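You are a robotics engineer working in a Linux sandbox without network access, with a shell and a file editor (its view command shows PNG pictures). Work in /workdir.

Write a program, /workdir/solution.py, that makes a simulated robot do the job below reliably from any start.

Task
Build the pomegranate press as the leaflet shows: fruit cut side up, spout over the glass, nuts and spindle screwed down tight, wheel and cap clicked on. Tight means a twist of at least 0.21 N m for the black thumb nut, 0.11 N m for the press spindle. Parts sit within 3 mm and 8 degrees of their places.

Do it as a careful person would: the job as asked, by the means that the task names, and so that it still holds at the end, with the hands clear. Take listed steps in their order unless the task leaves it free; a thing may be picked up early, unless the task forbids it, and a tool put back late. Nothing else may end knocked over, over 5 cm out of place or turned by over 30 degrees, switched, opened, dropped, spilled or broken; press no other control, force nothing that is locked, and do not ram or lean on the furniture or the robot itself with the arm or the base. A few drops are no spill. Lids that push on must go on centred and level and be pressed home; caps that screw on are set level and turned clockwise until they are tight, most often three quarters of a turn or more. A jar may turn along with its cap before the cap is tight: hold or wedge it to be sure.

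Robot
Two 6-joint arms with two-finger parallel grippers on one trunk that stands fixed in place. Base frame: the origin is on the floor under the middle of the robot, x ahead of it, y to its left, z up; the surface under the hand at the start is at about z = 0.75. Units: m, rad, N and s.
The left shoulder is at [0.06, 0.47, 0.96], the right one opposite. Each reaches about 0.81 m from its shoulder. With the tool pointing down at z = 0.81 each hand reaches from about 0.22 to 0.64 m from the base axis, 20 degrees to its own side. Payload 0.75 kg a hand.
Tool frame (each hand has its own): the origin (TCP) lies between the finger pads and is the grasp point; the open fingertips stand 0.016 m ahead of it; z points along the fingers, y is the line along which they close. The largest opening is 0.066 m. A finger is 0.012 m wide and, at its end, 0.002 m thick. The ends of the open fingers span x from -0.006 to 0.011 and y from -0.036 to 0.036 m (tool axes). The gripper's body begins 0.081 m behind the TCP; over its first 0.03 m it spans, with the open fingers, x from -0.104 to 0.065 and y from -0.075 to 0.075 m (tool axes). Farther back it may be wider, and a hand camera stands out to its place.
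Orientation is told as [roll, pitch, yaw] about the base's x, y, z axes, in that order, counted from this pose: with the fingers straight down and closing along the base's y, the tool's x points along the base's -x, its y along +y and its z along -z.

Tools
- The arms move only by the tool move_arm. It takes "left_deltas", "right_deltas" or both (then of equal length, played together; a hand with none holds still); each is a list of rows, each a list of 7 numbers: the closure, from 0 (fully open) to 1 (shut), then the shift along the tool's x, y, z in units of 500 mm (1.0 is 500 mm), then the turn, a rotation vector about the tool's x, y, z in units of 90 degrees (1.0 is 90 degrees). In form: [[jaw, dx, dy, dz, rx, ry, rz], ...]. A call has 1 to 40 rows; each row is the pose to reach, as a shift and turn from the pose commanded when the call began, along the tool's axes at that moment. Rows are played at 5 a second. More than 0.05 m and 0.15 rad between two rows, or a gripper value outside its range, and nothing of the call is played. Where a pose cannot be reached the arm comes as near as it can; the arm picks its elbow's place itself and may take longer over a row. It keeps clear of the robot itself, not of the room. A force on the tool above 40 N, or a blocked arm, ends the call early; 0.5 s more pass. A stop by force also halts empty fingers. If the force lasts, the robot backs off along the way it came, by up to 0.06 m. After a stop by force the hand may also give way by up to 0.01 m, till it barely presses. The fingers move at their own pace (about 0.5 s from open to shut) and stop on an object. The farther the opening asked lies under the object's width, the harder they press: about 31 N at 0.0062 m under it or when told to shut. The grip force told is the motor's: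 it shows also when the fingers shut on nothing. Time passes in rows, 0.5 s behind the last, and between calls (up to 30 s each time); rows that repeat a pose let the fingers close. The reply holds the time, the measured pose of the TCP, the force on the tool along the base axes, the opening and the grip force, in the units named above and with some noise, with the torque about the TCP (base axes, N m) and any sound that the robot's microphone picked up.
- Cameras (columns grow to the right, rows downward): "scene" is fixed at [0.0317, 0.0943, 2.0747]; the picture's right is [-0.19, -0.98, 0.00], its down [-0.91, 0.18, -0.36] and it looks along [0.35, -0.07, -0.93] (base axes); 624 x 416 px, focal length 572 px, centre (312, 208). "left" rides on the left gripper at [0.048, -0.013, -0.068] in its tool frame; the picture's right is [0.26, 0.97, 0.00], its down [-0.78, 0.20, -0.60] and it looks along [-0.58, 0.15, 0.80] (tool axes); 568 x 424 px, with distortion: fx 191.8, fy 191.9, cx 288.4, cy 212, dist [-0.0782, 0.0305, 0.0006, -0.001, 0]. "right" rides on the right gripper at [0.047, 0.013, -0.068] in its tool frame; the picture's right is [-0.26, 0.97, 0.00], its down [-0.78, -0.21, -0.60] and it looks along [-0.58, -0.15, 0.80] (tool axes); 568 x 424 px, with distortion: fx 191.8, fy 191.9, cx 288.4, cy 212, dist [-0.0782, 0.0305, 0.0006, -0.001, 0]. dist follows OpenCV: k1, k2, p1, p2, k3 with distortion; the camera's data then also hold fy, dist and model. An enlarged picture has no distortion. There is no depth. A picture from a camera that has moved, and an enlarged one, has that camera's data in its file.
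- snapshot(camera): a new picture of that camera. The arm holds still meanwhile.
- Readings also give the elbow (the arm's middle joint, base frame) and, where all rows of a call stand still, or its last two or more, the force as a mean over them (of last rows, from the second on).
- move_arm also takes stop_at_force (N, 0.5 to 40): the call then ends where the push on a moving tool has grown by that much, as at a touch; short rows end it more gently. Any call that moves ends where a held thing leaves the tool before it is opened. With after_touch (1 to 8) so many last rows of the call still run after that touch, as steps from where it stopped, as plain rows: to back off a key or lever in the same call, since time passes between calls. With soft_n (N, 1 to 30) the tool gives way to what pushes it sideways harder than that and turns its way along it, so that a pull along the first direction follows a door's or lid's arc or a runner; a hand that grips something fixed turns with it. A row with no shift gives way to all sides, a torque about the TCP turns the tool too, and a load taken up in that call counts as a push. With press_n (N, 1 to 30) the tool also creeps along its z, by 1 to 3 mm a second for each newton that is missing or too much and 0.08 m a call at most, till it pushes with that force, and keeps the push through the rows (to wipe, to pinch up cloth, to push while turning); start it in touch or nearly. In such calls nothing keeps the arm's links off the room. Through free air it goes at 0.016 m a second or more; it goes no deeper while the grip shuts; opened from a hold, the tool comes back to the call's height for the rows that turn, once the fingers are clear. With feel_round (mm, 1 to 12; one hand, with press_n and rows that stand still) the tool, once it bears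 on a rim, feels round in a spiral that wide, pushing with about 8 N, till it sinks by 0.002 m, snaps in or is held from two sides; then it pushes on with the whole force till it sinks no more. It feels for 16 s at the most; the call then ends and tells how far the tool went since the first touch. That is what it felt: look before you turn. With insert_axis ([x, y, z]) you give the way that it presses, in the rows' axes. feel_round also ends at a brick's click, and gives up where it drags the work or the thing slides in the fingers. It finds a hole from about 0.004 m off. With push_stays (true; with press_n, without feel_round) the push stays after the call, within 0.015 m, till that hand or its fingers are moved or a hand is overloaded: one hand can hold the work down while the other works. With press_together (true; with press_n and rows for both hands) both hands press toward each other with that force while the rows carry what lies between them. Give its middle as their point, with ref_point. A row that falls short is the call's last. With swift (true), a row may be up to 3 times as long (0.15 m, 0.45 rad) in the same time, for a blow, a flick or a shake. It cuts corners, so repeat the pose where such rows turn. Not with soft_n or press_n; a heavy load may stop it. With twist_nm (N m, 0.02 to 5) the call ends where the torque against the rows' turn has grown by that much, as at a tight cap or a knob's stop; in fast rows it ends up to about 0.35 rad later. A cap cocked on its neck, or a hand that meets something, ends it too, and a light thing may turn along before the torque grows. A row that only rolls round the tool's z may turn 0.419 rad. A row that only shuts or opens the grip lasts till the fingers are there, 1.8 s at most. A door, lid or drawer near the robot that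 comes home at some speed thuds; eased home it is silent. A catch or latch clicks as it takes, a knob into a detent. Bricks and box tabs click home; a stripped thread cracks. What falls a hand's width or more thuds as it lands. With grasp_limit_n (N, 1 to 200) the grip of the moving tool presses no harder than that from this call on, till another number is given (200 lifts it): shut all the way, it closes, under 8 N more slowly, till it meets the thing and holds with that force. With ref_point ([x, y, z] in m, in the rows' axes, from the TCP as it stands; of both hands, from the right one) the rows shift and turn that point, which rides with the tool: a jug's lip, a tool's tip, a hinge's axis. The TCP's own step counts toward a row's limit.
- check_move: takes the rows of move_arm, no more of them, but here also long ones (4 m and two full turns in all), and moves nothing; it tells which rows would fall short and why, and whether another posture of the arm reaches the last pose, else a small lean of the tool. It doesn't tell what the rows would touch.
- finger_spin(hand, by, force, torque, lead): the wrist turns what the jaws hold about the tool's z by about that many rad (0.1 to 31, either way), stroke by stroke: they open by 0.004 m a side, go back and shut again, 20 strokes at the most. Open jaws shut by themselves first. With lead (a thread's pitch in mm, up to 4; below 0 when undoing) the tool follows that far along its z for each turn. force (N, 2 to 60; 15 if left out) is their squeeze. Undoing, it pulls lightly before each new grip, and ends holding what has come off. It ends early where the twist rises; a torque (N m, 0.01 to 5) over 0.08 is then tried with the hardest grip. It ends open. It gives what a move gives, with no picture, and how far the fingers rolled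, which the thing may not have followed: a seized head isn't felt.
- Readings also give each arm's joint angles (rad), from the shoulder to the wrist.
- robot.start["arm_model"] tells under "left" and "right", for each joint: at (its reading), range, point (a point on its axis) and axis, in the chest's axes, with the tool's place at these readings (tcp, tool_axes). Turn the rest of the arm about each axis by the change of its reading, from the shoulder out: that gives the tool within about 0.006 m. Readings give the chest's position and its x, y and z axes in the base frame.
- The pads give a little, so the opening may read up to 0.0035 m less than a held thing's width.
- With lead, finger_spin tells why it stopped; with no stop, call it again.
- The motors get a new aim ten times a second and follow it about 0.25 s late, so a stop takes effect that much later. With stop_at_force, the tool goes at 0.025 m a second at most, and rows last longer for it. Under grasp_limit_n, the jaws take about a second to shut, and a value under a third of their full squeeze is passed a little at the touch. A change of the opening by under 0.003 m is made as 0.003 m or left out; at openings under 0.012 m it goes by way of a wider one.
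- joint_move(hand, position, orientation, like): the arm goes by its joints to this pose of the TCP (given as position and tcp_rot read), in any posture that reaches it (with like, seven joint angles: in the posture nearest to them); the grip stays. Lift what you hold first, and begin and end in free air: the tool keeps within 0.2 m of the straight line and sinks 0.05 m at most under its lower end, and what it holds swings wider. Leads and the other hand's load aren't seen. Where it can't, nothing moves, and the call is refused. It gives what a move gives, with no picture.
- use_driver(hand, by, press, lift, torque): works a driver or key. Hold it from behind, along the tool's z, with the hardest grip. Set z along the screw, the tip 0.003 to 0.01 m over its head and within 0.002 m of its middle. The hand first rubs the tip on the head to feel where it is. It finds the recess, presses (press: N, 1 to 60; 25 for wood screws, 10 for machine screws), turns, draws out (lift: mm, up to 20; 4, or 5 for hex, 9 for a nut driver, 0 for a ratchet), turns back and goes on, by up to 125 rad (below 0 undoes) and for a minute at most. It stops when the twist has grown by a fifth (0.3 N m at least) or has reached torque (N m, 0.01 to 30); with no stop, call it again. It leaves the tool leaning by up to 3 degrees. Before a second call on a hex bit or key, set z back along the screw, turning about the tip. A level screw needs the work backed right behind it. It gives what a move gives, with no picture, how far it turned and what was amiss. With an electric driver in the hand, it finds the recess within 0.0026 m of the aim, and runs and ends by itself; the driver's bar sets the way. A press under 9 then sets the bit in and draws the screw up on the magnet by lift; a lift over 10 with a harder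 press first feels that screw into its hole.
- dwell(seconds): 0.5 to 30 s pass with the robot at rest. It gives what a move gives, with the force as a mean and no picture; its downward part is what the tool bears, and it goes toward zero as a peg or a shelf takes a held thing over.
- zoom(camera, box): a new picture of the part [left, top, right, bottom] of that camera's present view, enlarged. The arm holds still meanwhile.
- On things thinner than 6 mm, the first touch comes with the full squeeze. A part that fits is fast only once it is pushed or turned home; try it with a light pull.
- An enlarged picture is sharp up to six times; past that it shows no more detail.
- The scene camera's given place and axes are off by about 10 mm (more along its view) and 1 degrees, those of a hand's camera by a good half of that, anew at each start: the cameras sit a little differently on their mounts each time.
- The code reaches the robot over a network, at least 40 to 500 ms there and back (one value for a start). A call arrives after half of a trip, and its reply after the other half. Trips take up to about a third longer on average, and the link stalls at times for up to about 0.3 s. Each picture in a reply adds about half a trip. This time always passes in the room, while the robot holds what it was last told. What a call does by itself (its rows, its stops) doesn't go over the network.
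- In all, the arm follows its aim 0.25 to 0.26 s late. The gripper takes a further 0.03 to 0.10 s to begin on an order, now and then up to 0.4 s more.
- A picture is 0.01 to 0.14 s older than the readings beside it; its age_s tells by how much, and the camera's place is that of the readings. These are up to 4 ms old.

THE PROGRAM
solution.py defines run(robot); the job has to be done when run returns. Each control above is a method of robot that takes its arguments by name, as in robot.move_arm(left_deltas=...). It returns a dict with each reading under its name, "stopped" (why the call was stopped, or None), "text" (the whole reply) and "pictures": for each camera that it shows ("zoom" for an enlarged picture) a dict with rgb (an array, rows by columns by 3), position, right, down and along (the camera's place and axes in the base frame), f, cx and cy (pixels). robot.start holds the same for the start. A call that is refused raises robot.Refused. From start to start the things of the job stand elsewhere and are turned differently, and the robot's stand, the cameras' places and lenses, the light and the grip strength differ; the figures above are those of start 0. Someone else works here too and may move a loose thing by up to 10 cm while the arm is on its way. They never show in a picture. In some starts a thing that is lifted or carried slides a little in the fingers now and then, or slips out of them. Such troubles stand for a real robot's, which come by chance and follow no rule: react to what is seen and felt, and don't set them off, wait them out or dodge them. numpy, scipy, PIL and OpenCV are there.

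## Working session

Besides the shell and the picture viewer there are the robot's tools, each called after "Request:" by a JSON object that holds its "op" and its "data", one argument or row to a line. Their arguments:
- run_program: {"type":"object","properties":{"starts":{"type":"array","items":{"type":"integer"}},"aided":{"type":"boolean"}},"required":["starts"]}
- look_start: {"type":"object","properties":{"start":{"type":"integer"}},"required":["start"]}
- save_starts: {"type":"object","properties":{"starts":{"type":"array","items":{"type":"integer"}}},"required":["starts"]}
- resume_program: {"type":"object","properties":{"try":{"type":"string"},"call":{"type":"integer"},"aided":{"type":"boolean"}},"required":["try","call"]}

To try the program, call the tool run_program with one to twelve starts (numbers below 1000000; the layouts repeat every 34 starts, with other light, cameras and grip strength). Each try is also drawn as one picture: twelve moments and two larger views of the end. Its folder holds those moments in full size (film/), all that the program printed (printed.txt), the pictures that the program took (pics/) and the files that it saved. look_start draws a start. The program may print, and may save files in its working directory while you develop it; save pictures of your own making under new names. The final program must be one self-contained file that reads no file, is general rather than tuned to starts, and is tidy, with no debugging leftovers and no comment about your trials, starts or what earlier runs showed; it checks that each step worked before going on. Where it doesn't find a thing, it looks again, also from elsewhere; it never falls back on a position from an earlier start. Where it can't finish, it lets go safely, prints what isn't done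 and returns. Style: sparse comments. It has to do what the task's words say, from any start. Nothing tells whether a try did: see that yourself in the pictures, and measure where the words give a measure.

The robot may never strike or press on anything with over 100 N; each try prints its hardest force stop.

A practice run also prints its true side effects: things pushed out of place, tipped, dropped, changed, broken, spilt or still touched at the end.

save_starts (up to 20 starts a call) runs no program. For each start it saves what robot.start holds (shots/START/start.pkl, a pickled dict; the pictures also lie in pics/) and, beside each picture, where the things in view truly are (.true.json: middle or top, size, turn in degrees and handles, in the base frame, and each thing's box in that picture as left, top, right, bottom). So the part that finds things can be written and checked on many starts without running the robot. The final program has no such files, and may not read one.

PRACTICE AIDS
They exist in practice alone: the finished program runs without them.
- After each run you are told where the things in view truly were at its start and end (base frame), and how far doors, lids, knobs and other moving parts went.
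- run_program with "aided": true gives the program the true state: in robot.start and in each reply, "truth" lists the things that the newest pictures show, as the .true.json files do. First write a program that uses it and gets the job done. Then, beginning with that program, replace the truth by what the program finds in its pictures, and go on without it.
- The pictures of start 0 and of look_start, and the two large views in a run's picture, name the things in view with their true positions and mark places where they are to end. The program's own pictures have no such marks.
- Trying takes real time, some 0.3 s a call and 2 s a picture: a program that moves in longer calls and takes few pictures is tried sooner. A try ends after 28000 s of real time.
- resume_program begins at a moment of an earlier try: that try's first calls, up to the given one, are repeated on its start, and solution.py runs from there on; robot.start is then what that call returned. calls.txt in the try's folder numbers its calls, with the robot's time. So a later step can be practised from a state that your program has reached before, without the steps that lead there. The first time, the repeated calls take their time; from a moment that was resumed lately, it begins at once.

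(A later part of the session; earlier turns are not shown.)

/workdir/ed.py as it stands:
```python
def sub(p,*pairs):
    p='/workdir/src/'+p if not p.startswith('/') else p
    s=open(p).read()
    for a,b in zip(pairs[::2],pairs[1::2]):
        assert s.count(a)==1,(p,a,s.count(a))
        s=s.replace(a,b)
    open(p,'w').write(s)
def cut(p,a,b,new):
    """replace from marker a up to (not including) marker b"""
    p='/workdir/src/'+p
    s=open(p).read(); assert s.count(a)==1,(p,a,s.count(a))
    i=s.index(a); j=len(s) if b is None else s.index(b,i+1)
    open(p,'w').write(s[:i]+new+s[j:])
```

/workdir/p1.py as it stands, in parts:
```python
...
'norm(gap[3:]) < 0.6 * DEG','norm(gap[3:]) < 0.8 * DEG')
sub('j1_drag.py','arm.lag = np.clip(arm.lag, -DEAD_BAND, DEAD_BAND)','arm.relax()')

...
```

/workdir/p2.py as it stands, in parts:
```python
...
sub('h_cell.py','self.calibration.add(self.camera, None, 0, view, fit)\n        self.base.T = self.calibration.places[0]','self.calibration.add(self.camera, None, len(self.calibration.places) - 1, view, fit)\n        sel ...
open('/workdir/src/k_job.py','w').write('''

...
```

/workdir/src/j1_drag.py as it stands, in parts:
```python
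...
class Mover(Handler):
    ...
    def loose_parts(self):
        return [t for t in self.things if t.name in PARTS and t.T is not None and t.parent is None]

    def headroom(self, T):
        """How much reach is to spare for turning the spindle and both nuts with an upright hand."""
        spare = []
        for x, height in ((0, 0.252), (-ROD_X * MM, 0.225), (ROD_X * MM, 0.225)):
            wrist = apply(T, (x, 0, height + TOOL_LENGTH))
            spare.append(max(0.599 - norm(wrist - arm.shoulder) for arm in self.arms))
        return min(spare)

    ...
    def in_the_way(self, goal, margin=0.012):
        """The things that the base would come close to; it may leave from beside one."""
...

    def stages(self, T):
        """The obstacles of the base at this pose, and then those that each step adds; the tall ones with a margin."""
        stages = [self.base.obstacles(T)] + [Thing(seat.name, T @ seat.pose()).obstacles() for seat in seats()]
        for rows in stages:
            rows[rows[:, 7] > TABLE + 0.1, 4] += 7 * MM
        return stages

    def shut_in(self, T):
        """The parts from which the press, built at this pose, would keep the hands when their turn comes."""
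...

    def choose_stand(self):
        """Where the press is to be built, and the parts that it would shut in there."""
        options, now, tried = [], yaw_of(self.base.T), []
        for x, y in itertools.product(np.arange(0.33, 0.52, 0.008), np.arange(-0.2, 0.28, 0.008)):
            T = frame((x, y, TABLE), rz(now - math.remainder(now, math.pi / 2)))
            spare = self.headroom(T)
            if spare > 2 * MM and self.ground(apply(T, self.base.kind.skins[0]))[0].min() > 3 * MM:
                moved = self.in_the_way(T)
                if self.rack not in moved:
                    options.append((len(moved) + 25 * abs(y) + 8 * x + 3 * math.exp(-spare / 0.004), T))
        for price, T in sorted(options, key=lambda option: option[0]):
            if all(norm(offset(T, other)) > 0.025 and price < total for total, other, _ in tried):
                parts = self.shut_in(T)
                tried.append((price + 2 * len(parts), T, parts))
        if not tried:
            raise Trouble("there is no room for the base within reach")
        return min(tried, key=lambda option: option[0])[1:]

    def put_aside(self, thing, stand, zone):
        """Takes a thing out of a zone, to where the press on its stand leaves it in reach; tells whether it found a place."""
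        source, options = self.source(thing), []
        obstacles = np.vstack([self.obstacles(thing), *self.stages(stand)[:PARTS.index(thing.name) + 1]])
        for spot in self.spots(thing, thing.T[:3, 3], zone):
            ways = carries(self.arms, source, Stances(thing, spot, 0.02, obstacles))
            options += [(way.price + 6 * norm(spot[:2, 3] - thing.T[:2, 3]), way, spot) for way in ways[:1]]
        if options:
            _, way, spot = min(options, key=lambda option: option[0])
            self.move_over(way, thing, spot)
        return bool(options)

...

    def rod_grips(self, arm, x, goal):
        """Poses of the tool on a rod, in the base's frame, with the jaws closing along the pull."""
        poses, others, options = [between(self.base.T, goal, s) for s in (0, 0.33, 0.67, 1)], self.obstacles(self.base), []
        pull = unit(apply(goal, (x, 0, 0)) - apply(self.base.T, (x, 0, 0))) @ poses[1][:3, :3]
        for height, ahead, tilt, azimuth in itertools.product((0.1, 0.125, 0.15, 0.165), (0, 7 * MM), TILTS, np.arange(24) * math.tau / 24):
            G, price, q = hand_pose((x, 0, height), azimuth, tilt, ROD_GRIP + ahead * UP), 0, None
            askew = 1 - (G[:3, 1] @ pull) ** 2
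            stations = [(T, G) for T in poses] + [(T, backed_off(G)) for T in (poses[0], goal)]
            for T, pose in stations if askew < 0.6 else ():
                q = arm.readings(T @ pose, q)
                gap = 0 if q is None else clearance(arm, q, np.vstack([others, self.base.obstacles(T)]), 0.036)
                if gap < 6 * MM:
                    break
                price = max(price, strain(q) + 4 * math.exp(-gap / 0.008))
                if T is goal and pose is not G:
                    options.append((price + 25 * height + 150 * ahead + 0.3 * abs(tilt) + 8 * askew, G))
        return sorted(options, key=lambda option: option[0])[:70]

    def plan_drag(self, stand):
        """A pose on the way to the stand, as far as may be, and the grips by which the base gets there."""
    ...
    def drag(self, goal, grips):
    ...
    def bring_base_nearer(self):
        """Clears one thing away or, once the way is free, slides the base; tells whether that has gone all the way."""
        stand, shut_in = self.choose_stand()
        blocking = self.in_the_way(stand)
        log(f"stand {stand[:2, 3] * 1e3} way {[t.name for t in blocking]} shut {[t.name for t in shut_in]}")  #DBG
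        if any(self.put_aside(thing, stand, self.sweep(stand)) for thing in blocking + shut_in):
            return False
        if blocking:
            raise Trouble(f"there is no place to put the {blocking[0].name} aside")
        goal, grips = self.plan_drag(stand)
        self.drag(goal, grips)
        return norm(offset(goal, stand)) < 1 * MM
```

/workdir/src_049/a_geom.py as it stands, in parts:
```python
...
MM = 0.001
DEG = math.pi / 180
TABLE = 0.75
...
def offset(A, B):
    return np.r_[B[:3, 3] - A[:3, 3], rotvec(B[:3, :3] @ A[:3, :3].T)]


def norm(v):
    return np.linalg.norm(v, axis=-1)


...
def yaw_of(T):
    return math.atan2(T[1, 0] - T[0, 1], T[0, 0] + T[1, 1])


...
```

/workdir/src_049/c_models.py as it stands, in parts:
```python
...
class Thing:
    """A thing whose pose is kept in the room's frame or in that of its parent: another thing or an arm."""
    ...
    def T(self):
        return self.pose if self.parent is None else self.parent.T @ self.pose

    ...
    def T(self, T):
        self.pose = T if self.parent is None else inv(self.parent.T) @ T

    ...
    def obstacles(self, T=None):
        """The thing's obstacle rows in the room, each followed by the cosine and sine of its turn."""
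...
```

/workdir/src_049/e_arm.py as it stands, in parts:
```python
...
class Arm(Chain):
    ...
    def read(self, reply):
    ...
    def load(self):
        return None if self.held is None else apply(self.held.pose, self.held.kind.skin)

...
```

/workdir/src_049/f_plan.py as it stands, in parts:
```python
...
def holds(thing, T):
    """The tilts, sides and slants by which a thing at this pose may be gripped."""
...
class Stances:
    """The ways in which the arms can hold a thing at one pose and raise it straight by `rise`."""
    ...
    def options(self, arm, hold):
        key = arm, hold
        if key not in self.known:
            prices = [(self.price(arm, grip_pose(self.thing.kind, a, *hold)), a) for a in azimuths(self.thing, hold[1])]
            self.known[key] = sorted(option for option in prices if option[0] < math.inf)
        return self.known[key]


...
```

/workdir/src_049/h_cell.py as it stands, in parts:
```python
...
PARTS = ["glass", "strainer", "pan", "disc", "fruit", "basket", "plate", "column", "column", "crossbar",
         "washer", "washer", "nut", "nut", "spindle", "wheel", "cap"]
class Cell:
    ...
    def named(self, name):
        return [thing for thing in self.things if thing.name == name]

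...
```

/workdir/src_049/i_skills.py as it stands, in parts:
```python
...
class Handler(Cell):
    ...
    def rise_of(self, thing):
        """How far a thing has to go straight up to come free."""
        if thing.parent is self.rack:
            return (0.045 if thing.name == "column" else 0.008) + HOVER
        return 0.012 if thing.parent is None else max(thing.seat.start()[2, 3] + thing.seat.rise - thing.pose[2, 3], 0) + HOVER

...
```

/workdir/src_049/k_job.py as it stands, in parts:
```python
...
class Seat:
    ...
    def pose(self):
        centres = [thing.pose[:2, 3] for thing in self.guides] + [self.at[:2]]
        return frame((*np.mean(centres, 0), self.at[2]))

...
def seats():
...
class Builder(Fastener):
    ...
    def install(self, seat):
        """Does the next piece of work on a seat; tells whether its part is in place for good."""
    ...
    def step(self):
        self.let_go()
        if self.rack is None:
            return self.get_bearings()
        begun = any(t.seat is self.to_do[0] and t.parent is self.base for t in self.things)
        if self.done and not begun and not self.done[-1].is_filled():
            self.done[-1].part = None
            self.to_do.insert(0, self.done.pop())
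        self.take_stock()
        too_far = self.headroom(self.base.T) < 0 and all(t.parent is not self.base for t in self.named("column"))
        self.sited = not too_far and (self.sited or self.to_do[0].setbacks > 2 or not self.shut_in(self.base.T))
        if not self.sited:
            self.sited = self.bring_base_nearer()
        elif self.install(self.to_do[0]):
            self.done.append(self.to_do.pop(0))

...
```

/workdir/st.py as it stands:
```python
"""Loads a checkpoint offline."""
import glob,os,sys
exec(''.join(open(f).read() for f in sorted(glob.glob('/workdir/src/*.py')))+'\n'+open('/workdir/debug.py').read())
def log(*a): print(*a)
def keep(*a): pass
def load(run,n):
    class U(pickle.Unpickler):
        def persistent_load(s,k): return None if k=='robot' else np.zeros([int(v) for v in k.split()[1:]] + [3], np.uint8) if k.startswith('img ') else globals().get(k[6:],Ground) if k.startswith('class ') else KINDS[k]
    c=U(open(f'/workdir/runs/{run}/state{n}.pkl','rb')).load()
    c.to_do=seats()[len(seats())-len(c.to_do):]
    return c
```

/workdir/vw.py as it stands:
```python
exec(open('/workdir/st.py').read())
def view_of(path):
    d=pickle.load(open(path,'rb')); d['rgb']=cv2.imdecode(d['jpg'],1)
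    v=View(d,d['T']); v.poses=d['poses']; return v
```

View /workdir/v/a.png

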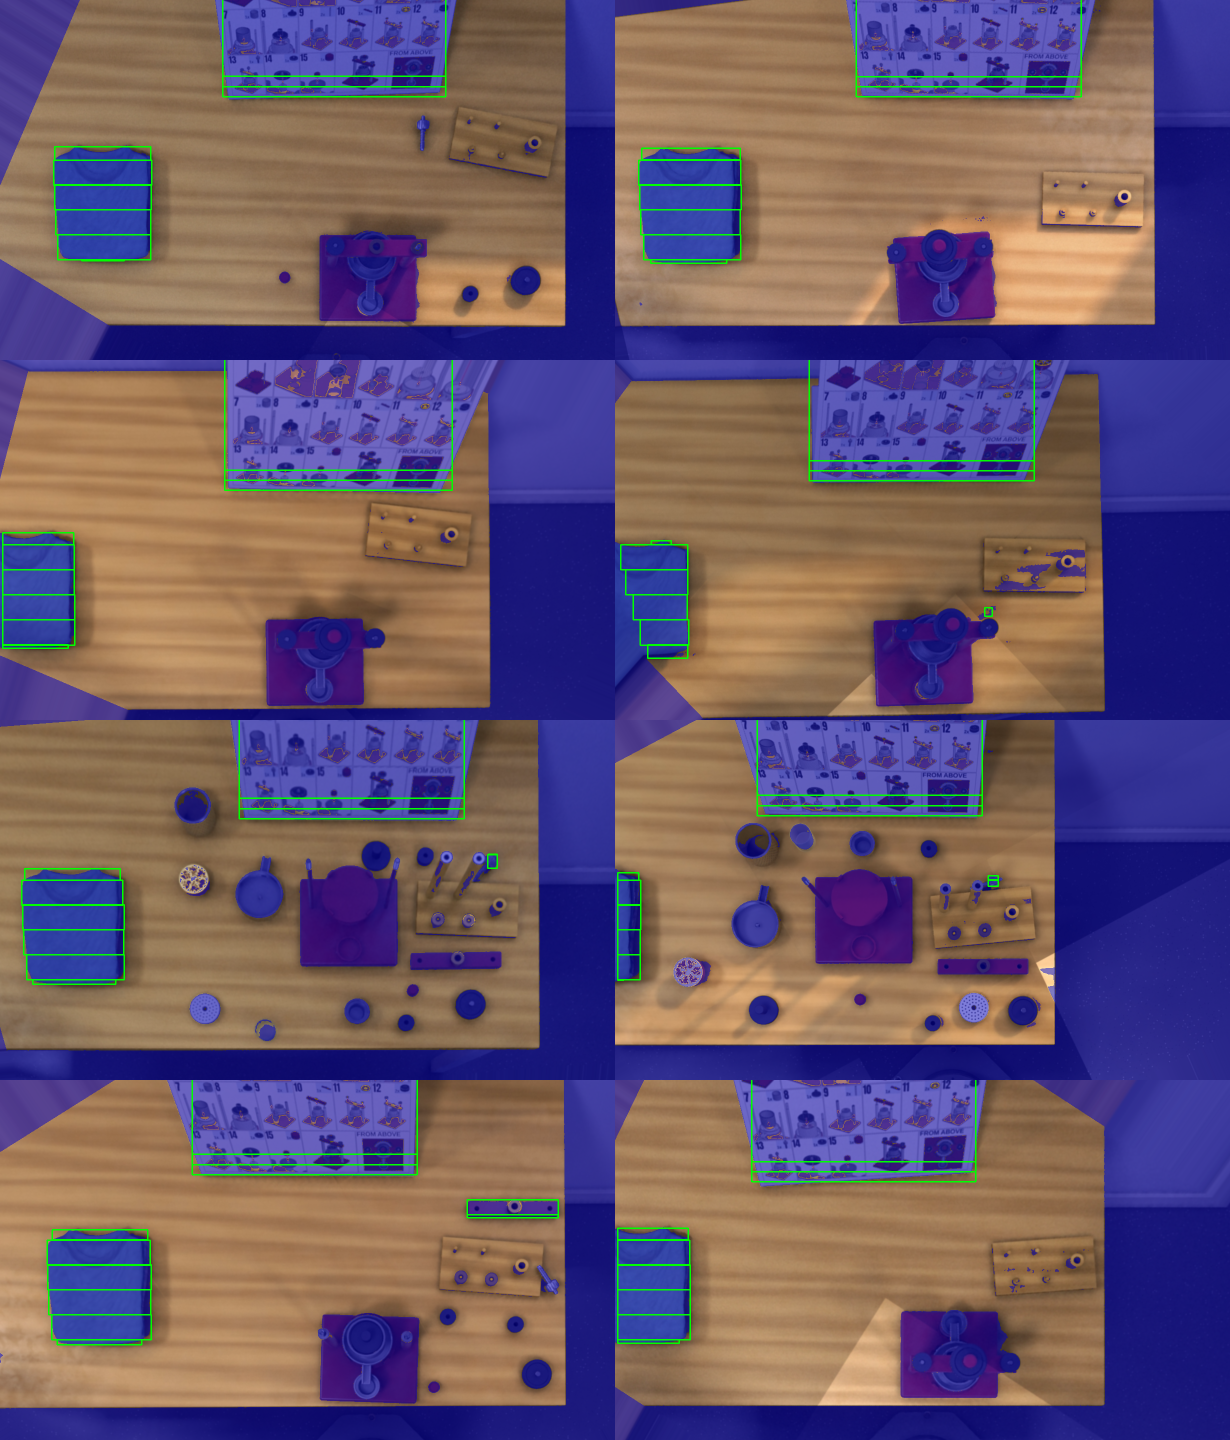

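```bash
cd /workdir; export OMP_NUM_THREADS=1 OPENBLAS_NUM_THREADS=1; grep -n 'checkpoint\|TROUBLE\|^plan\|^pick\|not found\|^stand\|^drag' runs/049_start49/log.txt | cut -c1-120 | head -22; cat > t.py <<'E'
exec(open('vw.py').read())
c=load('049_start49',960)
for t in c.things:
    if t.parent is None or t.name=='nut': print(t.name, None if t.T is None else t.T[:3,3]*1e3, t.parent and t.parent.name, t.seat and t.seat.at*1e3)
print(yaw_of(c.base.T)/DEG, c.headroom(c.base.T))
t=[t for t in c.named('nut') if t.parent is None][0]
st=c.stages(c.base.T)
for name,obs in (('none',[]),('base',st[:1]),('to washers',st[:13]),('nut1',st[:14]),('all',st[:15]),('real',[c.obstacles(t)])):
    s=Stances(t,t.T,0.012,np.vstack([c.clutter,c.rack.obstacles(),*obs]))
    for arm in c.arms:
        print(name,arm.side,[(round(h[0]/DEG),round(float(s.options(arm,h)[0][0]),1)) for h in holds(t,t.T) if s.options(arm,h)])
E
python t.py
```

```text
70:=== checkpoint 72 cpu 8 next glass
90:not found spindle False
91:stand [378. 192.] way ['disc', 'cap'] shut []
92:pick disc left az 45 tilt 0 1
115:=== checkpoint 101 cpu 19 next glass
126:not found spindle False
127:stand [378. 192.] way ['cap'] shut []
128:pick cap left az 30 tilt 0 1
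151:=== checkpoint 133 cpu 31 next glass
161:not found spindle False
162:stand [378. 192.] way [] shut []
163:drag [(np.float64(0.1), 32, np.float64(1.0)), (np.float64(0.16), 60, np.float64(0.87))]
208:=== checkpoint 178 cpu 46 next glass
218:not found spindle False
219:plan glass [(1.0, True)]
220:pick glass left az 210 tilt -22 1
271:=== checkpoint 225 cpu 53 next strainer
282:not found spindle False
283:plan strainer [(1.8, True)]
284:pick strainer left az 135 tilt -22 1
336:=== checkpoint 274 cpu 61 next pan
346:not found spindle False
base [448.4 193.5 751. ] None None
rack [512.2 -35.2 750. ] None None
nut [647.2  71.6 750. ] None None
nut [444.2 266.3 924.5] base [-72.1   0.  173.8]
spindle [570.4 -12.3 757.5] None None
wheel [ 328.3 -115.1  750. ] None None
cap [409. 383. 750.] None None
-87.12547449534908 0.03422169243406459
none left [(-41, 1.6), (41, 2.0), (-50, 4.2), (50, 3.1)]
none right []
base left [(41, 2.7), (50, 5.9)]
base right []
to washers left []
to washers right []
nut1 left []
nut1 right []
all left []
all right []
real left []
real right []
```

```bash
cd /workdir; sed -n 163,219p runs/049_start49/log.txt | grep -v '\[k' | cut -c1-220; for n in 29 54; do echo; awk '/^drag/{p=1} p{print} /checkpoint/{if(p)exit}' runs/049_start$n/log.txt | grep -v '\[k' | grep -v '^    [lr]' | cut -c1-160; done
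```

```text
drag [(np.float64(0.1), 32, np.float64(1.0)), (np.float64(0.16), 60, np.float64(0.87))]
    left [487.3 398.6 942.3] w 65.6 F [-7.   0.7 -0.3] 
    left [535.6 307.3 911.4] w 65.6 F [-8.2  0.4 -0.2] 
  sight press score 0.55 n 437 surprise 0.1 [-0.4 -0.  -0.2  0.   0.1 -0.1]
    left [535.9 307.  911.3] w 35.5 F [-8.9  1.  -1.7] 
    left [534.4 306.5 911.1] w 35.5 F [10.4 -1.3 -1.5] 
    left [533.7 270.2 851.6] w 35.5 F [1.6 0.4 2.5] 
    left [534.4 270.3 850.8] w 35.5 F [-6.6  1.4  0.4] 
    left [536.9 269.1 851.2] w 35.5 F [-8.9  1.8  0.7] 
    left [535.1 269.8 849.8] w 35.5 F [10.7 -1.8 -3.9] 
settle 2 [-0.1 -0.5  1.6 -0.2  0.  -0.1]
    right [ 573.8 -431.7 1046.8] w 65.9 F [-8.6  0.8 -1.9] 
    right [513.4  92.8 924.5] w 65.9 F [-8.3 -6.6  1.3] 
  sight press score 0.49 n 383 surprise 0.5 [ 2.  -0.2 -0.3 -0.  -0.2 -0.1]
    right [513.9  93.4 925.5] w 36.0 F [-3.  -2.7  1. ] 
    right [519.4  89.3 936. ] w 36.0 F [ 8.3  7.4 -2.2] 
    right [535.5 124.  908.8] w 36.0 F [-11.4 -11.8   1.7] 
    right [535.  126.4 911.5] w 36.0 F [-9.2 -9.4  1.1] 
settle 1 [ 0.1 -0.   0.7  0.2 -0.2  0.2]
    left [534.6 269.8 849.8] w 7.8 F [ 8.8 -1.5  0. ] 
    right [534.6 126.9 912.1] w 5.4 F [-10.5 -10.4   1.3] 
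    left [515.5 266.  850.1] w 7.8 F [14.5 -4.9  0.8] 
    right [517.1 122.4 911.9] w 5.6 F [19.1 19.3 -4.8] 
  hauled [ 3.9 -3.   0.2  0.   0.2  0.4] leads [-2.9  2.2 -4.   2.7] apart 144.9
    left [489.4 266.  850.3] w 7.8 F [12.8 -4.7 -0.3] 
    right [495.  121.4 911.5] w 5.9 F [18.2 17.8 -4.9] 
  hauled [ 2.4 -2.3  0.2  0.   0.2  2. ] leads [-3.   3.5 -8.3  5.3] apart 145.9
    left [464.2 264.5 850.6] w 7.8 F [12.3 -5.4 -0.4] 
    right [471.9 120.1 911.4] w 5.8 F [15.8 15.4 -5.3] 
  hauled [ 0.9 -2.7  0.2  0.   0.1  2.8] leads [ -1.    5.1 -12.2   8.1] apart 145.9
    left [442.4 264.6 850.4] w 7.8 F [11.1 -4.7 -0.2] 
    right [451.7 119.9 910.7] w 5.9 F [14.9 14.2 -5. ] 
  hauled [ 2.6 -1.6  0.1  0.   0.1  3.4] leads [  0.3   5.8 -17.9  10.1] apart 146.3
    left [442.3 264.5 850.5] w 35.8 F [-2.   0.2 -0.8] 
    right [451.6 119.5 910.2] w 35.8 F [-1.8 -1.8  0.4] 
    left [441.2 306.6 911.1] w 35.8 F [-0.1 -0.6 -4.8] 
    left [440.7 306.6 911.2] w 65.8 F [-2.3 -0.4  0. ] 
    right [414.1  97.  936.5] w 35.8 F [ 7.4  8.9 -4. ] 
    right [414.   97.  936.4] w 65.9 F [-2.2 -0.5  0.1] 
    right [ 518.9 -448.5 1037.3] w 65.9 F [ 7.4 -0.7  0.8] 
    right [ 151.5 -620.1 1079.6] w 65.9 F [ 2.8 -3.9  3.6] 
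  sight press score 0.60 n 371 surprise 0.1 [-1.2 -0.4 -0.5 -0.  -0.  -0.1]
=== checkpoint 178 cpu 46 next glass
TRACE 
    left [ 244.5  575.  1033.9] w 65.8 F [ 1.2 -0.7 -3.1] 
    left [ 150.6  619.7 1078.2] w 65.8 F [-0.5 -2.6 -3.1] 
  base 0.66 [0.2 0.3 0.3 0.  0.  0.3]
  rack 0.68 [-0.   0.   0.2  0.   0.   0. ]
found lying spindle 0.30 [570.5 -12.1 756.6] tilt 80
found lying spindle 0.30 [570.5 -12.1 756.6] tilt 80
found lying spindle 0.30 [570.5 -12.1 756.6] tilt 80
not found spindle False
plan glass [(1.0, True)]

drag [(np.float64(0.1), 32, np.float64(0.26)), (np.float64(0.1), 50, np.float64(0.26))]
  sight press score 0.69 n 303 surprise 0.7 [0.4 0.7 1.6 0.1 0.  0.1]
settle 2 [ 0.8  1.   0.1  0.1 -0.1  0.2]
  sight press score 0.68 n 450 surprise 2.4 [-0.6  1.3  1.9 -0.4 -0.3 -0.1]
settle 0 [ 0.8  0.2 -0.3  0.2  0.3  0. ]
  hauled [ 8.6  3.7 -1.5  0.3  0.2  4.3] leads [-7.6 -7.  -7.1  1.8] apart 145.6
  hauled [12.4  4.8 -1.1  0.2  0.2  7.9] leads [-18.  -18.7 -17.5   6.1] apart 145.6
  hauled [ 9.1  2.1 -0.8  0.1  0.1  6.4] leads [-20.  -20.  -20.   11.1] apart 145.3
  hauled [ 9.1  3.1 -0.4  0.1  0.1  3.3] leads [-20.  -20.  -20.   12.1] apart 145.5
  hauled [7.7 3.1 0.  0.  0.  1.3] leads [-20.  -20.  -20.   10.9] apart 145.7
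  hauled [6.  2.4 0.  0.  0.  1.2] leads [-20.  -20.  -20.   10.1] apart 145.8
  sight press score 0.16 n 356 surprise 8.3 [-1.9  4.5  0.5  0.3  0.3 12.9]
TROUBLE the press is not where it was
=== checkpoint 127 cpu 34 next glass

drag [(np.float64(0.1), 41, np.float64(0.5)), (np.float64(0.1), 72, np.float64(0.26))]
  sight press score 0.64 n 305 surprise 0.4 [ 0.7 -0.6  0.9 -0.2 -0.  -0. ]
settle 1 [ 0.1  0.1  1.4  0.1  0.1 -0. ]
  sight press score 0.56 n 456 surprise 2.6 [ 0.2 -0.5  0.8 -0.6 -0.1 -0.3]
settle 1 [ 0.  -0.7 -0.1 -0.2  0.   0. ]
  hauled [ 7.4  3.  -0.8  0.5  0.2  6.8] leads [-5.2 -8.5 -6.9  5.2] apart 142.3
  hauled [13.1  4.7 -0.7  0.5  0.2 11.5] leads [-14.2 -20.  -19.1  13.5] apart 141.3
  hauled [14.2  4.9 -0.6  0.4  0.1 12.1] leads [-20. -20. -20.  20.] apart 140.5
  hauled [12.6  9.9 -0.5  0.4  0.1 10.2] leads [-20. -20. -20.  20.] apart 138.9
  hauled [ 7.6  7.3 -0.4  0.3  0.1  5.3] leads [-20.  -20.  -20.   19.8] apart 137.9
  hauled [ 5.1  5.5 -0.3  0.2  0.1  3.1] leads [-20.  -20.  -20.   18.8] apart 137.0
  hauled [ 5.3  4.3 -0.3  0.2  0.   2. ] leads [-20.  -20.  -20.   17.5] apart 135.9
  hauled [ 4.   2.3 -0.2  0.1  0.   1.6] leads [-19.3 -20.  -20.   17.4] apart 134.9
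  hauled [ 5.1  2.7 -0.1  0.1  0.   0.2] leads [-19.2 -20.  -20.   15.6] apart 134.3
TROUBLE the right arm cannot go there
=== checkpoint 220 cpu 53 next glass
```

```bash
cd /workdir; sed -n '/^class Arm/,/^class FixedCamera/p' src/e_arm.py
```

```text
class Arm(Chain):
    """Moves one arm by wanted joint readings, leading each joint by the dead band of its friction."""

    def __init__(self, robot, side):
        super().__init__(side, robot.start)
        self.robot, self.lens = robot, robot.start["pictures"][side]
        self.lag, self.jaw = np.zeros(6), 0.0
        self.held, self.as_taken, self.gripped, self.clicked = None, None, 0.0, False
        self.read(robot.start)

    def read(self, reply):
        near = np.delete(np.array(reply[self.side + "_joint angles"], float), 2)
        q = self.joints(self.read_pose(reply), near)
        self.q = near if q is None or np.abs(q - near).max() > 0.1 else q
        self.opening = reply[self.side + "_grip_width"]
        self.force = np.array(reply[self.side + "_contact_force"])
        self.reply = reply
        self.clicked |= any(sound in reply["text"].partition("heard:")[2] for sound in ("snap", "click"))
        log(f"    {self.side} {self.T[:3, 3] * 1e3} w {self.opening * 1e3:.1f} F {self.force} {said(reply)}")  #DBG

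    @property
    def T(self):
        return self.tool(self.q)

    def load(self):
        return None if self.held is None else apply(self.held.pose, self.held.kind.skin)

    def band(self, q):
        """How far each joint trails its aim for its friction, which grows with its load."""
        return DEAD_BAND + np.r_[0, np.abs(self.loads(q)[:2]) * (1.05e-3, 0.5e-3), 0, 0, 0]

    def rows(self, path):
        """The rows that take the arm through these joint readings, and the joint aim that they end on."""
        origin = inv(self.links(self.q + self.lag)[0])
        lead, last, rows = self.lag, self.q, []
        for q in path:
            band = self.band(q)
            lead = np.clip(lead, -band, band)
            pace = np.minimum(np.abs(q - last) / 1.5e-3, 1 if norm(q - last) < 0.04 else 0.5)
            lead = lead + (band * np.sign(q - last) - lead) * pace
            T, last = origin @ self.links(q + lead)[0], q
            rows.append([self.jaw, *(T[:3, 3] / 0.5), *(rotvec(T[:3, :3]) / (math.pi / 2))])
        return rows, last + lead

    def took(self, reply, aim=None, free=False):
        self.read(reply)
        short = f"{self.side} hand out of reach" in reply["text"]
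        self.lag = np.zeros(6) if aim is None or short or reply["stopped"] else aim - self.q
        if self.held and (self.opening < 0.5 * self.gripped or "left the tool" in str(reply["stopped"])):
            thing, self.held = self.held, None
            thing.lose("has left the fingers")
        if aim is not None and not reply["stopped"] and (short or free):
            miss = offset(self.links(self.q)[0], self.links(aim)[0])
            if norm(miss[:3]) > 0.035 or norm(miss[3:]) > 0.15:
                raise Trouble(f"the {self.side} arm has fallen short of its way")

    def relax(self, share=1.0, dragged=0):
        """A free joint trails its aim by its dead band if it was just dragged along, and never by more."""
        band = self.band(self.q)
        self.lag += share * (np.where(dragged, dragged * band, np.clip(self.lag, -band, band)) - self.lag)

    def play(self, path, free=True, **options):
        while path:
            turn = np.cumsum(norm(np.diff([self.q] + path, axis=0)))
            count = max(1, min(40, int((turn < 2.2).sum())))
            part, path, before = path[:count], path[count:], self.q
            rows, aim = self.rows(part)
            lag = self.lag.copy()  #DBG
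            self.took(self.robot.move_arm(**{self.side + "_deltas": rows}, **options), aim, free)
            moved(self, count, free, before, lag, part, aim)  #DBG
            if self.reply["stopped"]:
                if free and "stop_at_force" not in options:
                    raise Trouble(f"the {self.side} arm was stopped: {self.reply['stopped']}")
                return
            if free:
                went, least = (self.q - part[-6], 5e-3) if count > 5 else (self.q - before, 0.8e-3)
                way = np.sign(aim - part[-1])
                self.relax(min(0.25 + 1.5 * turn[count - 1], 1), way * (way * went > least))

    def paced(self, legs, speed):
        """One joint reading per row along the legs, easing in and out of each."""
        path = []
        for leg in legs:
            poses = [self.links(q)[0] for q in leg]
            moves = np.array([offset(A, B) for A, B in zip(poses, poses[1:])])
            swings = np.abs(np.diff(leg, axis=0)) / 0.14
            # With the elbow nearly straight, its friction reads as a large force on the tool.
            swings[:, 1:3] *= np.maximum(1.3 / (np.array(leg)[1:, 2:3] - 0.15), 1)
            cost = np.max([norm(moves[:, :3]) / speed, norm(moves[:, 3:]) / 0.1, swings.max(1)], 0)
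            marks = np.r_[0, np.cumsum(cost + 1e-9)]
            if marks[-1] < 0.01:
                continue
            count = int(marks[-1] + 2.0)
            strides = np.minimum(1, 0.4 * np.minimum(np.arange(count) + 1, count - np.arange(count)))
            while strides.sum() < marks[-1]:
                strides = np.insert(strides, count // 2, 1)
            stops = np.cumsum(strides) / strides.sum() * marks[-1]
            path += list(np.array([np.interp(stops, marks, joint) for joint in np.transpose(leg)]).T)
        return path

    def follow(self, legs, speed=0.032, **options):
        path = self.paced(legs, speed)
        if path:
            self.play(path + path[-1:], **options)

    def leg(self, q, B, turns=0):
        """Joint readings from q to the pose B, the wrist going straight and the tool turning about the vertical."""
        A = self.tool(q)
        swing = yaw_of(B @ inv(A)) + turns * math.tau
        lean = rotvec(rz(-swing) @ B[:3, :3] @ A[:3, :3].T)
        start, end = (T[:3, 3] - T[:3, 2] * TOOL_LENGTH for T in (A, B))
        count = int(max(norm(end - start) / 0.012, (abs(swing) + norm(lean)) / 0.07)) + 1
        path = [q]
        for s in np.arange(1, count + 1) / count:
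            R = rz(s * swing) @ rot(s * lean) @ A[:3, :3]
            q = self.readings(frame(start + s * (end - start) + R[:, 2] * TOOL_LENGTH, R), q)
            if q is None or np.abs(q - path[-1]).max() > 0.45:
                return None
            path.append(q)
        return path

    def line(self, T, speed=0.02, **options):
        leg = self.leg(self.q, T)
        if leg is None:
            raise Trouble(f"the {self.side} arm cannot go there")
        self.follow([leg], speed, **options)

    def stray(self, T, point):
        """What is left to go to T, told at a point that rides with the tool."""
        now = self.T
        return np.r_[apply(T, point) - apply(now, point), rotvec(T[:3, :3] @ now[:3, :3].T)]

    def settle(self, T, point=(0, 0, 0.01), within=0.6 * MM, rise=0.0, slack=1.5 * MM, tries=5):
        """Closes in on T in small steps, coming down from `rise` above it, till the point is in place."""
        for step in range(tries):
            gap = self.stray(T, point)
            if norm(gap[:2]) < within and abs(gap[2]) < slack and norm(gap[3:]) < 0.8 * DEG:
                break
            if gap[2] < -slack:
                gap[2] = min(gap[2] + max(0.0, rise - (step + 1) * 2 * MM), 0)
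            elif gap[2] < slack:
                gap[2] = -0.3 * MM
            gap[3:] *= 0.6
            now = self.T
            q = self.readings(nudged(now, lever(apply(now, point), now[:3, 3]) @ gap), self.q)
            if q is None:
                break
            self.play([q, q])
        log(f"settle {step} {np.round(self.stray(T, point) / np.repeat([MM, DEG], 3), 1)}")  #DBG
        return norm(self.stray(T, point)[:2])

    def roll(self, angle, step, lead=0.0, **options):
        """Turns the tool about its own axis, advancing by `lead` a turn; tells how far the wrist has gone."""
        turns = np.linspace(0, angle, math.ceil(abs(angle) / step) + 1)
        rows = [[self.jaw, 0, 0, a / math.tau * lead / 0.5, 0, 0, a / (math.pi / 2)] for a in turns[1:]]
        before, aim = self.q[5], self.q + self.lag
        ahead = self.joints(self.links(aim)[0] @ frame((0, 0, angle / math.tau * lead)), aim)
        aim = np.r_[(aim if ahead is None else ahead)[:5], aim[5] + self.sign * angle]
        self.took(self.robot.move_arm(**{self.side + "_deltas": rows}, **options), aim)
        return self.sign * (self.q[5] - before)

    def set_jaw(self, opening, force=None):
        self.jaw = float(np.clip(1 - opening / FULL_OPENING, 0, 1))
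        options = {} if force is None else {"grasp_limit_n": force}
        self.read(self.robot.move_arm(**{self.side + "_deltas": [[self.jaw, 0, 0, 0, 0, 0, 0]] * (1 if force is None else 2)}, **options))

    def look(self, points, margin=1.15):
        """An enlarged picture of the hand's camera that takes in these points."""
        lens, size = self.lens, np.array(self.lens["rgb"].shape[1::-1])
        local = apply(inv(self.camera(self.q)[0]), points)
        slope = np.clip(local[:, :2] / np.maximum(local[:, 2:], 0.02), -1.3, 1.3)
        r2 = np.minimum((slope ** 2).sum(1, keepdims=True), 1.5)
        pixels = slope * (1 + lens["dist"][0] * r2 + lens["dist"][1] * r2 ** 2) * lens["f"] + (lens["cx"], lens["cy"])
        share = np.clip((np.ptp(pixels, axis=0) * margin / size).max(), 1 / 6, 0.75)
        corner = np.clip((pixels.min(0) + pixels.max(0) - share * size) / 2, 0, (1 - share) * size)
        window = [int(v) for v in (*corner, *(corner + share * size))]
        for _ in range(3):
            before = self.links(self.q)[0]
            reply = self.robot.zoom(camera=self.side, box=window)
            picture = reply["pictures"]["zoom"]
            seen = camera_pose(picture) @ inv(self.nominal_mount)
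            q = self.joints(seen, self.q)
            self.q = self.q if q is None else q
            if norm(offset(before, seen)[:3]) < 0.5 * MM:
                break
        return View(picture, self.camera(self.q)[0])

    def covers(self, points):
        """Which of these points, given in the tool's frame, lie in the picture of the hand's camera."""
        local = apply(inv(self.mount), points)
        return (np.abs(local[:, :2]) < (1.15, 0.95) * local[:, 2:]).all(1)

    def blockers(self):
        return [(fingers(self.opening, 1.5), self.T)]
```

```bash
cd /workdir; export OMP_NUM_THREADS=1 OPENBLAS_NUM_THREADS=1; cat > t.py <<'E'
exec(open('vw.py').read())
for k in (101,178,225,500,700,800,900):
    st=sorted(int(x.split('state')[1][:-4]) for x in glob.glob('runs/049_start49/state*.pkl')); k=min(st,key=lambda s:abs(s-k))
    c=load('049_start49',k)
    print(k,[None if t.T is None else t.T[:2,3]*1e3 for t in c.named('nut')], c.sited, [t.name for t in c.shut_in(c.base.T)] if k<300 else '')
E
python t.py; grep -n 'checkpoint\|TROUBLE\|^plan\|^pick\|not found nut' runs/049_start49/log.txt | cut -c1-120 | tail -28 | head -16
```

```text
101 [array([647.1,  71.6]), array([303. ,  63.2])] False ['nut']
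178 [array([647.1,  71.6]), array([303. ,  63.3])] True ['nut']
225 [array([647.1,  71.6]), array([303. ,  63.3])] True ['nut']
492 [array([647.1,  71.6]), array([303. ,  63.2])] True 
701 [array([647.1,  71.6]), array([303. ,  63.3])] True 
782 [array([647.1,  71.6]), array([303. ,  63.2])] True 
877 [array([647.1,  71.6]), array([443.6, 266.3])] True 
901:=== checkpoint 701 cpu 135 next washer
908:plan washer [(4.4, True), (4.7, True)]
909:pick washer left az 45 tilt 12 1
959:=== checkpoint 748 cpu 142 next washer
966:plan washer [(4.4, False), (4.4, False), (4.4, False), (4.5, False)]
967:pick washer right az 345 tilt -12 1
993:=== checkpoint 782 cpu 156 next washer
1001:plan washer [(2.7, True)]
1002:pick washer left az 270 tilt 0 1
1050:=== checkpoint 828 cpu 161 next nut
1057:plan nut [(0.2, True)]
1058:pick nut left az 60 tilt 0 1
1110:=== checkpoint 877 cpu 167 next nut
1209:=== checkpoint 960 cpu 170 next nut
1216:TROUBLE no way is found to bring the nut to its place
1217:=== checkpoint 974 cpu 173 next nut
```

```bash
cd /workdir; python - <<'E'
from ed import *
cut('j1_drag.py','    def stages(self, T):','    def choose_stand','''    def press_before(self, thing, T):
        """The obstacles of the press at this pose when a part's turn comes; the tall ones with a margin."""
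        earlier = seats()[:PARTS.index(thing.name) + PARTS.count(thing.name) - 1]
        rows = np.vstack([self.base.obstacles(T)] + [Thing(seat.name, T @ seat.pose()).obstacles() for seat in earlier])
        rows[rows[:, 7] > TABLE + 0.1, 4] += 7 * MM
        return rows

    def shut_in(self, T, worse=1.5):
        """The parts that the press, built at this pose, would make so much harder to take."""
        def effort(thing, *press):
            source, best = Stances(thing, thing.T, self.rise_of(thing), np.vstack([self.clutter, self.rack.obstacles(), *press])), 10
            for hold, arm in itertools.product(holds(thing, thing.T), self.arms):
                if best > 2:
                    best = min([best] + [price for price, _ in source.options(arm, hold)])
            return best

        moved = self.in_the_way(T)
        efforts = {t: effort(t, self.press_before(t, T)) for t in self.loose_parts() if t not in moved}
        return [t for t, price in efforts.items() if price > worse and price > effort(t) + worse]

''')
sub('j1_drag.py','def put_aside(self, thing, stand, zone):','def put_aside(self, thing, stand, zone=None):',
'*self.stages(stand)[:PARTS.index(thing.name) + 1]])','self.press_before(thing, stand)])',
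'''        goal, grips = self.plan_drag(stand)
        self.drag(goal, grips)
        return norm(offset(goal, stand)) < 1 * MM''','''        self.drag(*self.plan_drag(stand))
        return norm(offset(self.base.T, stand)[:2]) < 0.02''',
'''    def rod_grips(''','''    def fetch_forward(self):
        """Takes out a part that the growing press is about to wall in; tells whether there was one."""
        return any(self.put_aside(thing, self.base.T) for thing in self.shut_in(self.base.T, 4.5))

    def rod_grips(''')
sub('k_job.py','''        elif self.install(self.to_do[0]):''','''        elif not begun and self.to_do[0].steps < 12 and self.fetch_forward():
            return
        elif self.install(self.to_do[0]):''')
E
cat src/j2_fit.py src/j3_screw.py; grep -n "stages" src/*.py sim_extra.py
```

```text
# ---------------------------------------------------------------- fitting parts into their seats

FLOAT = 2.2 * MM


class Fitter(Mover):
    """Lowers parts into their seats on the press and checks how they sit."""

    def vantage(self, arm, T, near):
        """Joint readings over a pose of the tool that show the most of the press next to some obstacles; and those points."""
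        shape, _ = self.assembly(self.base)
        eye = apply(inv(self.base.T), apply(T, arm.mount[:3, 3]) + 0.03 * UP)
        points = shape.edges(eye, 2 * MM)[0]
        gaps = np.maximum(distances(apply(self.base.T, points), near, False), 0)
        keep = np.flatnonzero(gaps < gaps.min() + 0.06)
        keep = keep[~shape.hides(points[keep], eye)]
        points, weights = apply(self.base.T, points[keep]), np.exp((gaps[keep].min() - gaps[keep]) / 0.018)
        over = self.above(arm, T, 0)
        obstacles, options, steps = self.obstacles(), [(-1, over)], np.linspace(-0.044, 0.044, 5)
        for shift in itertools.product(steps, steps, (0.015, 0.04)):
            q = arm.readings(shifted(T, shift), over)
            if q is not None and all(clearance(arm, p, obstacles, arm.opening, arm.load()) > gap for p, gap in ((q, 0.01), ((q + over) / 2, 0.004))):
                local, lens = apply(inv(arm.tool(q)), points), arm.mount[:3, 3]
                hidden = fingers(arm.opening, 2).hides(local, lens) | Posed(arm.held.kind.shape, arm.held.pose).hides(local, lens)
                options.append((weights[arm.covers(local) & ~hidden].sum() / weights.sum() - 4 * norm(shift), q))
        worth, q = max(options, key=lambda option: option[0])
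        log(f"  vantage {worth:.2f} {(arm.tool(q) - T)[:3, 3] * 1e3}")  #DBG
        return q, points[weights > 0.3]

    def fit_in(self, arm, seat, turn):
        """Lowers the held thing into its seat; where it stays on a rim, it measures anew and tries a little aside."""
        thing = arm.held

        def tool(height):
            return shifted(self.base.T @ seat.start() @ frame(R=rz(turn)), UP * height + aside) @ inv(thing.pose)

        for attempt, radius in enumerate((0, 0, 0, 0.9, 0.9, 0.9)):
            aside = radius * MM * heading(2.1 * attempt)
            q, focus = self.vantage(arm, tool(seat.rise + HOVER), thing.obstacles(tool(seat.rise) @ thing.pose))
            self.travel(arm, q, gap=0.006 if attempt else 0.01)
            views = [self.sight_held(arm), arm.look(focus, 1.3)]
            self.sight_press(arm, views=views)
            for other in seat.tender if attempt else ():
                self.watch(arm, other, views[1])
                if not other.seat.is_filled():
                    raise Trouble(f"the {other.name} has been pushed aside")
            arm.line(arm.tool(self.above(arm, tool(seat.rise + HOVER), 0.011)), 0.012)
            arm.line(tool(seat.rise + HOVER), 0.012)
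            self.sight_held(arm)
            arm.settle(tool(seat.rise + 1.5 * MM), thing.pose[:3, 3], rise=HOVER)
            probe(self, arm, "over")  #DBG
            if self.lower(arm, seat, tool):
                return
            probe(self, arm, "stuck")  #DBG
            self.lift(arm, tool(seat.rise + HOVER + 4 * MM))
        raise Trouble(f"the {thing.name} does not go into its place")

    def watch(self, arm, thing, view):
        """Notices when a thing that lies free on the press has been pushed aside."""
        fit = self.sight(arm, thing, [3, 3, 0.4], [0.5, 0.5, 0.01], view)
        if fit.score > 0.35 and fit.count > 40:
            thing.pose = level(inv(self.base.T) @ fit.T, thing.pose[2, 3])
        log(f"watched {thing.name} at {thing.pose[:3, 3] * 1e3} {truly(self, thing)}")  #DBG

    def lower(self, arm, seat, tool):
        """Takes the held thing from just over its seat down into it; tells whether it has got there."""
        rim = min(seat.rise, 7 * MM)
        entry, least = seat.rise - rim, max(0.62 * rim, 2.3 * MM)
        if rim and self.sink(arm, tool(entry), 0 if entry else 2 * MM, 0.003) > least:
            if seat.tender:
                self.sink(arm, tool(entry), 2 * MM, 0.003)
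            else:
                self.press(arm, 3, feel_round=3)
            if arm.T[2, 3] - tool(entry)[2, 3] > least:
                return False
        for height in np.arange(0.011, entry - 4 * MM, 8 * MM)[::-1] if seat.tender else ():
            self.sink(arm, tool(height + 1.5 * MM), 0, 0.003)
            arm.settle(tool(height), arm.held.pose[:3, 3], tries=3)
        end, within = (FLOAT, 2.8 * MM) if seat.loose else (0, np.clip(seat.rise / 3, 3 * MM, 7.5 * MM))
        if entry and not self.slide_down(arm, tool(end), within):
            return False
        if seat.loose:
            self.float_to(arm, tool(0), arm.held.pose[:3, 3])
        return True

    def float_to(self, arm, goal, point):
        """Shifts the held thing just clear of what it is to rest on, so as not to drag that along."""
        if arm.T[2, 3] < goal[2, 3] + FLOAT / 2:
            arm.settle(raised(arm.T, goal[2, 3] + FLOAT - arm.T[2, 3]), point, within=2 * MM, slack=FLOAT / 2, tries=3)
        arm.settle(raised(goal, FLOAT), point, slack=FLOAT / 2, tries=7)

    def slide_down(self, arm, goal, within):
        """Goes on down as long as it gets anywhere, since a stop by force may be only the joints' friction."""
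        height, depth = arm.T[2, 3] - goal[2, 3], 1.5 * MM
        while height > 2 * MM:
            before, height = height, self.sink(arm, goal, depth, 0.006, stop_at_force=22)
            if height < within or before - height < 2 * MM or depth > 4 * MM:
                return height < within
            depth += 0 if arm.reply["stopped"] else 4 * MM
        return True

    def press(self, arm, force, **options):
        rows, down = [[arm.jaw, 0, 0, 0, 0, 0, 0]] * 12, [float(v) for v in -UP @ arm.T[:3, :3]]
        arm.took(self.robot.move_arm(**{arm.side + "_deltas": rows}, press_n=force, insert_axis=down, **options))
        log(f"  press {force} at {(inv(self.base.T) @ arm.T)[:3, 3] * 1e3} {arm.force} {said(arm.reply)[:170]}")  #DBG

    def push_home(self, thing):
        """Presses on a thing's top with the shut fingertips, harder each time, till it snaps in."""
        stances, options = self.stances(thing, thing.T, 0.012, True), []
        for arm, tilt, azimuth in itertools.product(self.arms, TILTS[:7], azimuths(thing, 1)):
            tip = np.array([3.4 + 5 * np.sign(tilt), 0, 15.5]) * MM
            pose = hand_pose((0, 0, thing.kind.top), azimuth, tilt, tip)
            options.append((stances.price(arm, pose) + 2 * abs(tilt), arm, pose, tip))
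        price, arm, pose, tip = min(options, key=lambda option: option[0])
        if price == math.inf:
            raise Trouble(f"no hand can press on the {thing.name}")
        self.travel(arm, self.lookout(arm, thing.T @ pose, 0.03, thing))
        self.find_close(arm, thing)
        arm.set_jaw(0, 200)
        goal, arm.clicked = level(thing.T, thing.T[2, 3]) @ pose, False
        arm.line(arm.tool(self.above(arm, goal, 0.014)), 0.012)
        arm.line(raised(goal, HOVER), 0.012)
        arm.settle(raised(goal, 1.0 * MM), tip, rise=HOVER)
        for force in (10, 16, 22, 28):
            if not arm.clicked and norm(arm.stray(goal, tip)[:2]) < 3.5 * MM:
                self.press(arm, force)
        self.lift(arm, raised(goal, 0.012))
        arm.set_jaw(FULL_OPENING)
        return arm

    def inspect(self, arm, thing, wanted):
        """Measures a thing that has been let go on the press; tells how much higher than wanted it sits."""
        self.come_to(arm, self.lookout(arm, arm.T, 0.025, thing))
        thing.pose = level(frame(wanted[:3, 3], thing.pose[:3, :3]), wanted[2, 3])
        view, turn = self.aim(arm, thing, 8 * MM), 3 if thing.kind.symmetry else 0.01
        self.sight_press(arm, views=[view], skip=thing)
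        fit = self.sight(arm, thing, [2, 2, 2], [1.5, 1.5, turn], view)
        if fit.score < 0.2:
            raise Trouble(f"the {thing.name} is not seen in its place")
        thing.T = fit.T
        excess = thing.pose[2, 3] - wanted[2, 3] if tilt_of(thing.pose) < 5 * DEG else math.inf
        log(f"seen {thing.name} {mmdeg(offset(wanted, thing.pose))[:3]} tilt {tilt_of(thing.pose) / DEG:.1f}")  #DBG
        if abs(excess) < thing.seat.slack:
            thing.pose = level(thing.pose, wanted[2, 3])
            thing.T = self.sight(arm, thing, [1.5, 1.5, 0.3], [0.2, 0.2, turn], view).T
            thing.pose = level(thing.pose, wanted[2, 3])
        log(f"seated {thing.name} {excess * 1e3:.1f} yaw {thing.askew() / DEG:.1f} at {thing.pose[:3, 3] * 1e3} {truly(self, thing)}")  #DBG
        for other in thing.seat.ringed:
            self.watch(arm, other, view)
        return excess

    def centre(self, arm, thing, grip):
        """Shifts and turns a thing that has play in its seat till it is in the middle; tells whether it sits well.

        A ring first herds what lies within it back to the middle.
        """
        seat = thing.seat
        for _ in range(3):
            gap = seat.pose()[:2, 3] - thing.pose[:2, 3]
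            strays = [other.pose[:2, 3] for other in seat.ringed if norm(other.pose[:2, 3]) > 1.7 * MM]
            centred = norm(gap) < 1.3 * MM and norm(thing.pose[:2, 3] - seat.at[:2]) < 1.8 * MM
            if (centred or not seat.loose) and abs(thing.askew()) < 3 * DEG and not strays:
                break
            goal = self.base.T @ nudged(thing.pose, np.r_[gap, 0, 0, 0, -thing.askew()])
            detours = [self.base.T @ frame((*(-2 * MM * unit(stray)), seat.at[2]), thing.pose[:3, :3]) for stray in strays]
            self.reach_round(arm, thing, grip)
            self.close_on(arm, thing, grip)
            for T in detours + [goal]:
                self.float_to(arm, T @ inv(thing.pose), thing.pose[:3, 3] if seat.loose else (0, 0, 0.01))
            self.put(arm, self.base)
            if abs(self.inspect(arm, thing, seat.start())) > seat.slack:
                return False
        straight = abs(thing.askew()) < min(4 + seat.setbacks, 7) * DEG
        return straight and norm(thing.pose[:2, 3] - seat.at[:2]) < (2.6 if seat.loose else 3.5) * MM


# ---------------------------------------------------------------- screwing

WRIST_TRAVEL = 2.7
UPRIGHT = (0.0, 1, 0.0)


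class Thread:
    """How far a screwed part goes down its thread and how far in one turn (mm), and the twist that it gets."""

    def __init__(self, travel, lead, twist):
        self.travel, self.lead, self.twist = travel * MM, lead * MM, twist


class Fastener(Fitter):
    """Screws things down."""

    def take_upright(self, thing):
        """Brings an upright hand round a thing that sits on the press, and tells which arm that is."""
        source = self.stances(thing, thing.T, 0.015, True)
        options = [(price, a, arm) for arm in self.arms for price, a in source.options(arm, UPRIGHT)]
        if not options:
            raise Trouble(f"no hand can stand upright over the {thing.name}")
        _, azimuth, arm = min(options, key=lambda option: option[0])
        self.grasp(arm, thing, (azimuth, *UPRIGHT))
        return arm

    def wind_back(self, arm, thing, start):
        """Turns the open hand back to a reading of the wrist, and centres it on the thing again."""
        arm.set_jaw(thing.kind.width + 0.012)
        arm.roll(-start - arm.sign * arm.q[5], 0.4)
        goal = thing.T @ grip_pose(thing.kind, 0, *UPRIGHT)
        gap = arm.stray(goal, (0, 0, 0))
        if norm(gap[:2]) > 1.5 * MM or abs(gap[2]) > 2.5 * MM:
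            arm.settle(goal @ frame(R=rz(yaw_of(inv(goal) @ arm.T))), within=0.8 * MM, slack=2 * MM, tries=6)

    def twist(self, arm, thing, angle, step, lead, force, torque):
        """Grips the thing and turns it clockwise; tells whether the torque was reached, and how far it went."""
        arm.set_jaw(0, force)
        if abs(arm.opening - thing.kind.width) > 5 * MM:
            raise Trouble(f"the fingers did not close on the {thing.name}")
        turn = arm.roll(angle, step, lead, twist_nm=torque)
        log(f"  twist {torque} turned {turn:.2f} z {(arm.T[2, 3] - TABLE) * 1e3:.1f} {arm.reply[arm.side + '_torque'][2]} {said(arm.reply)[:70]}")  #DBG
        return "torque" in str(arm.reply["stopped"]), turn

    def screw_down(self, thing, seat):
        """Turns a thing down its thread stroke by stroke, and then tight."""
        thread, bottom = seat.thread, seat.at[2]
        arm, firm = self.take_upright(thing), 0
        for _ in range(int(2 * thread.travel / thread.lead) + 8):
            self.wind_back(arm, thing, 1.0 if firm else WRIST_TRAVEL)
            if firm:
                stopped, turn = self.twist(arm, thing, 0.6, 0.025, 0, 200, thread.twist)
            else:
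                stopped, turn = self.twist(arm, thing, 2 * WRIST_TRAVEL, 0.3, thread.lead, 15, 0.1)
            thing.pose[2, 3] = max(bottom, thing.pose[2, 3] - turn / math.tau * thread.lead)
            firm = firm + 1 if stopped else 0
            if firm == 3:
                break
        self.release(arm, thing)
        excess = self.inspect(arm, thing, raised(seat.pose(), thing.pose[2, 3] - bottom if firm < 3 else 0))
        if abs(excess) > seat.slack or firm < 3:
            raise Trouble(f"the {thing.name} is not screwed down tight")
        return True
```

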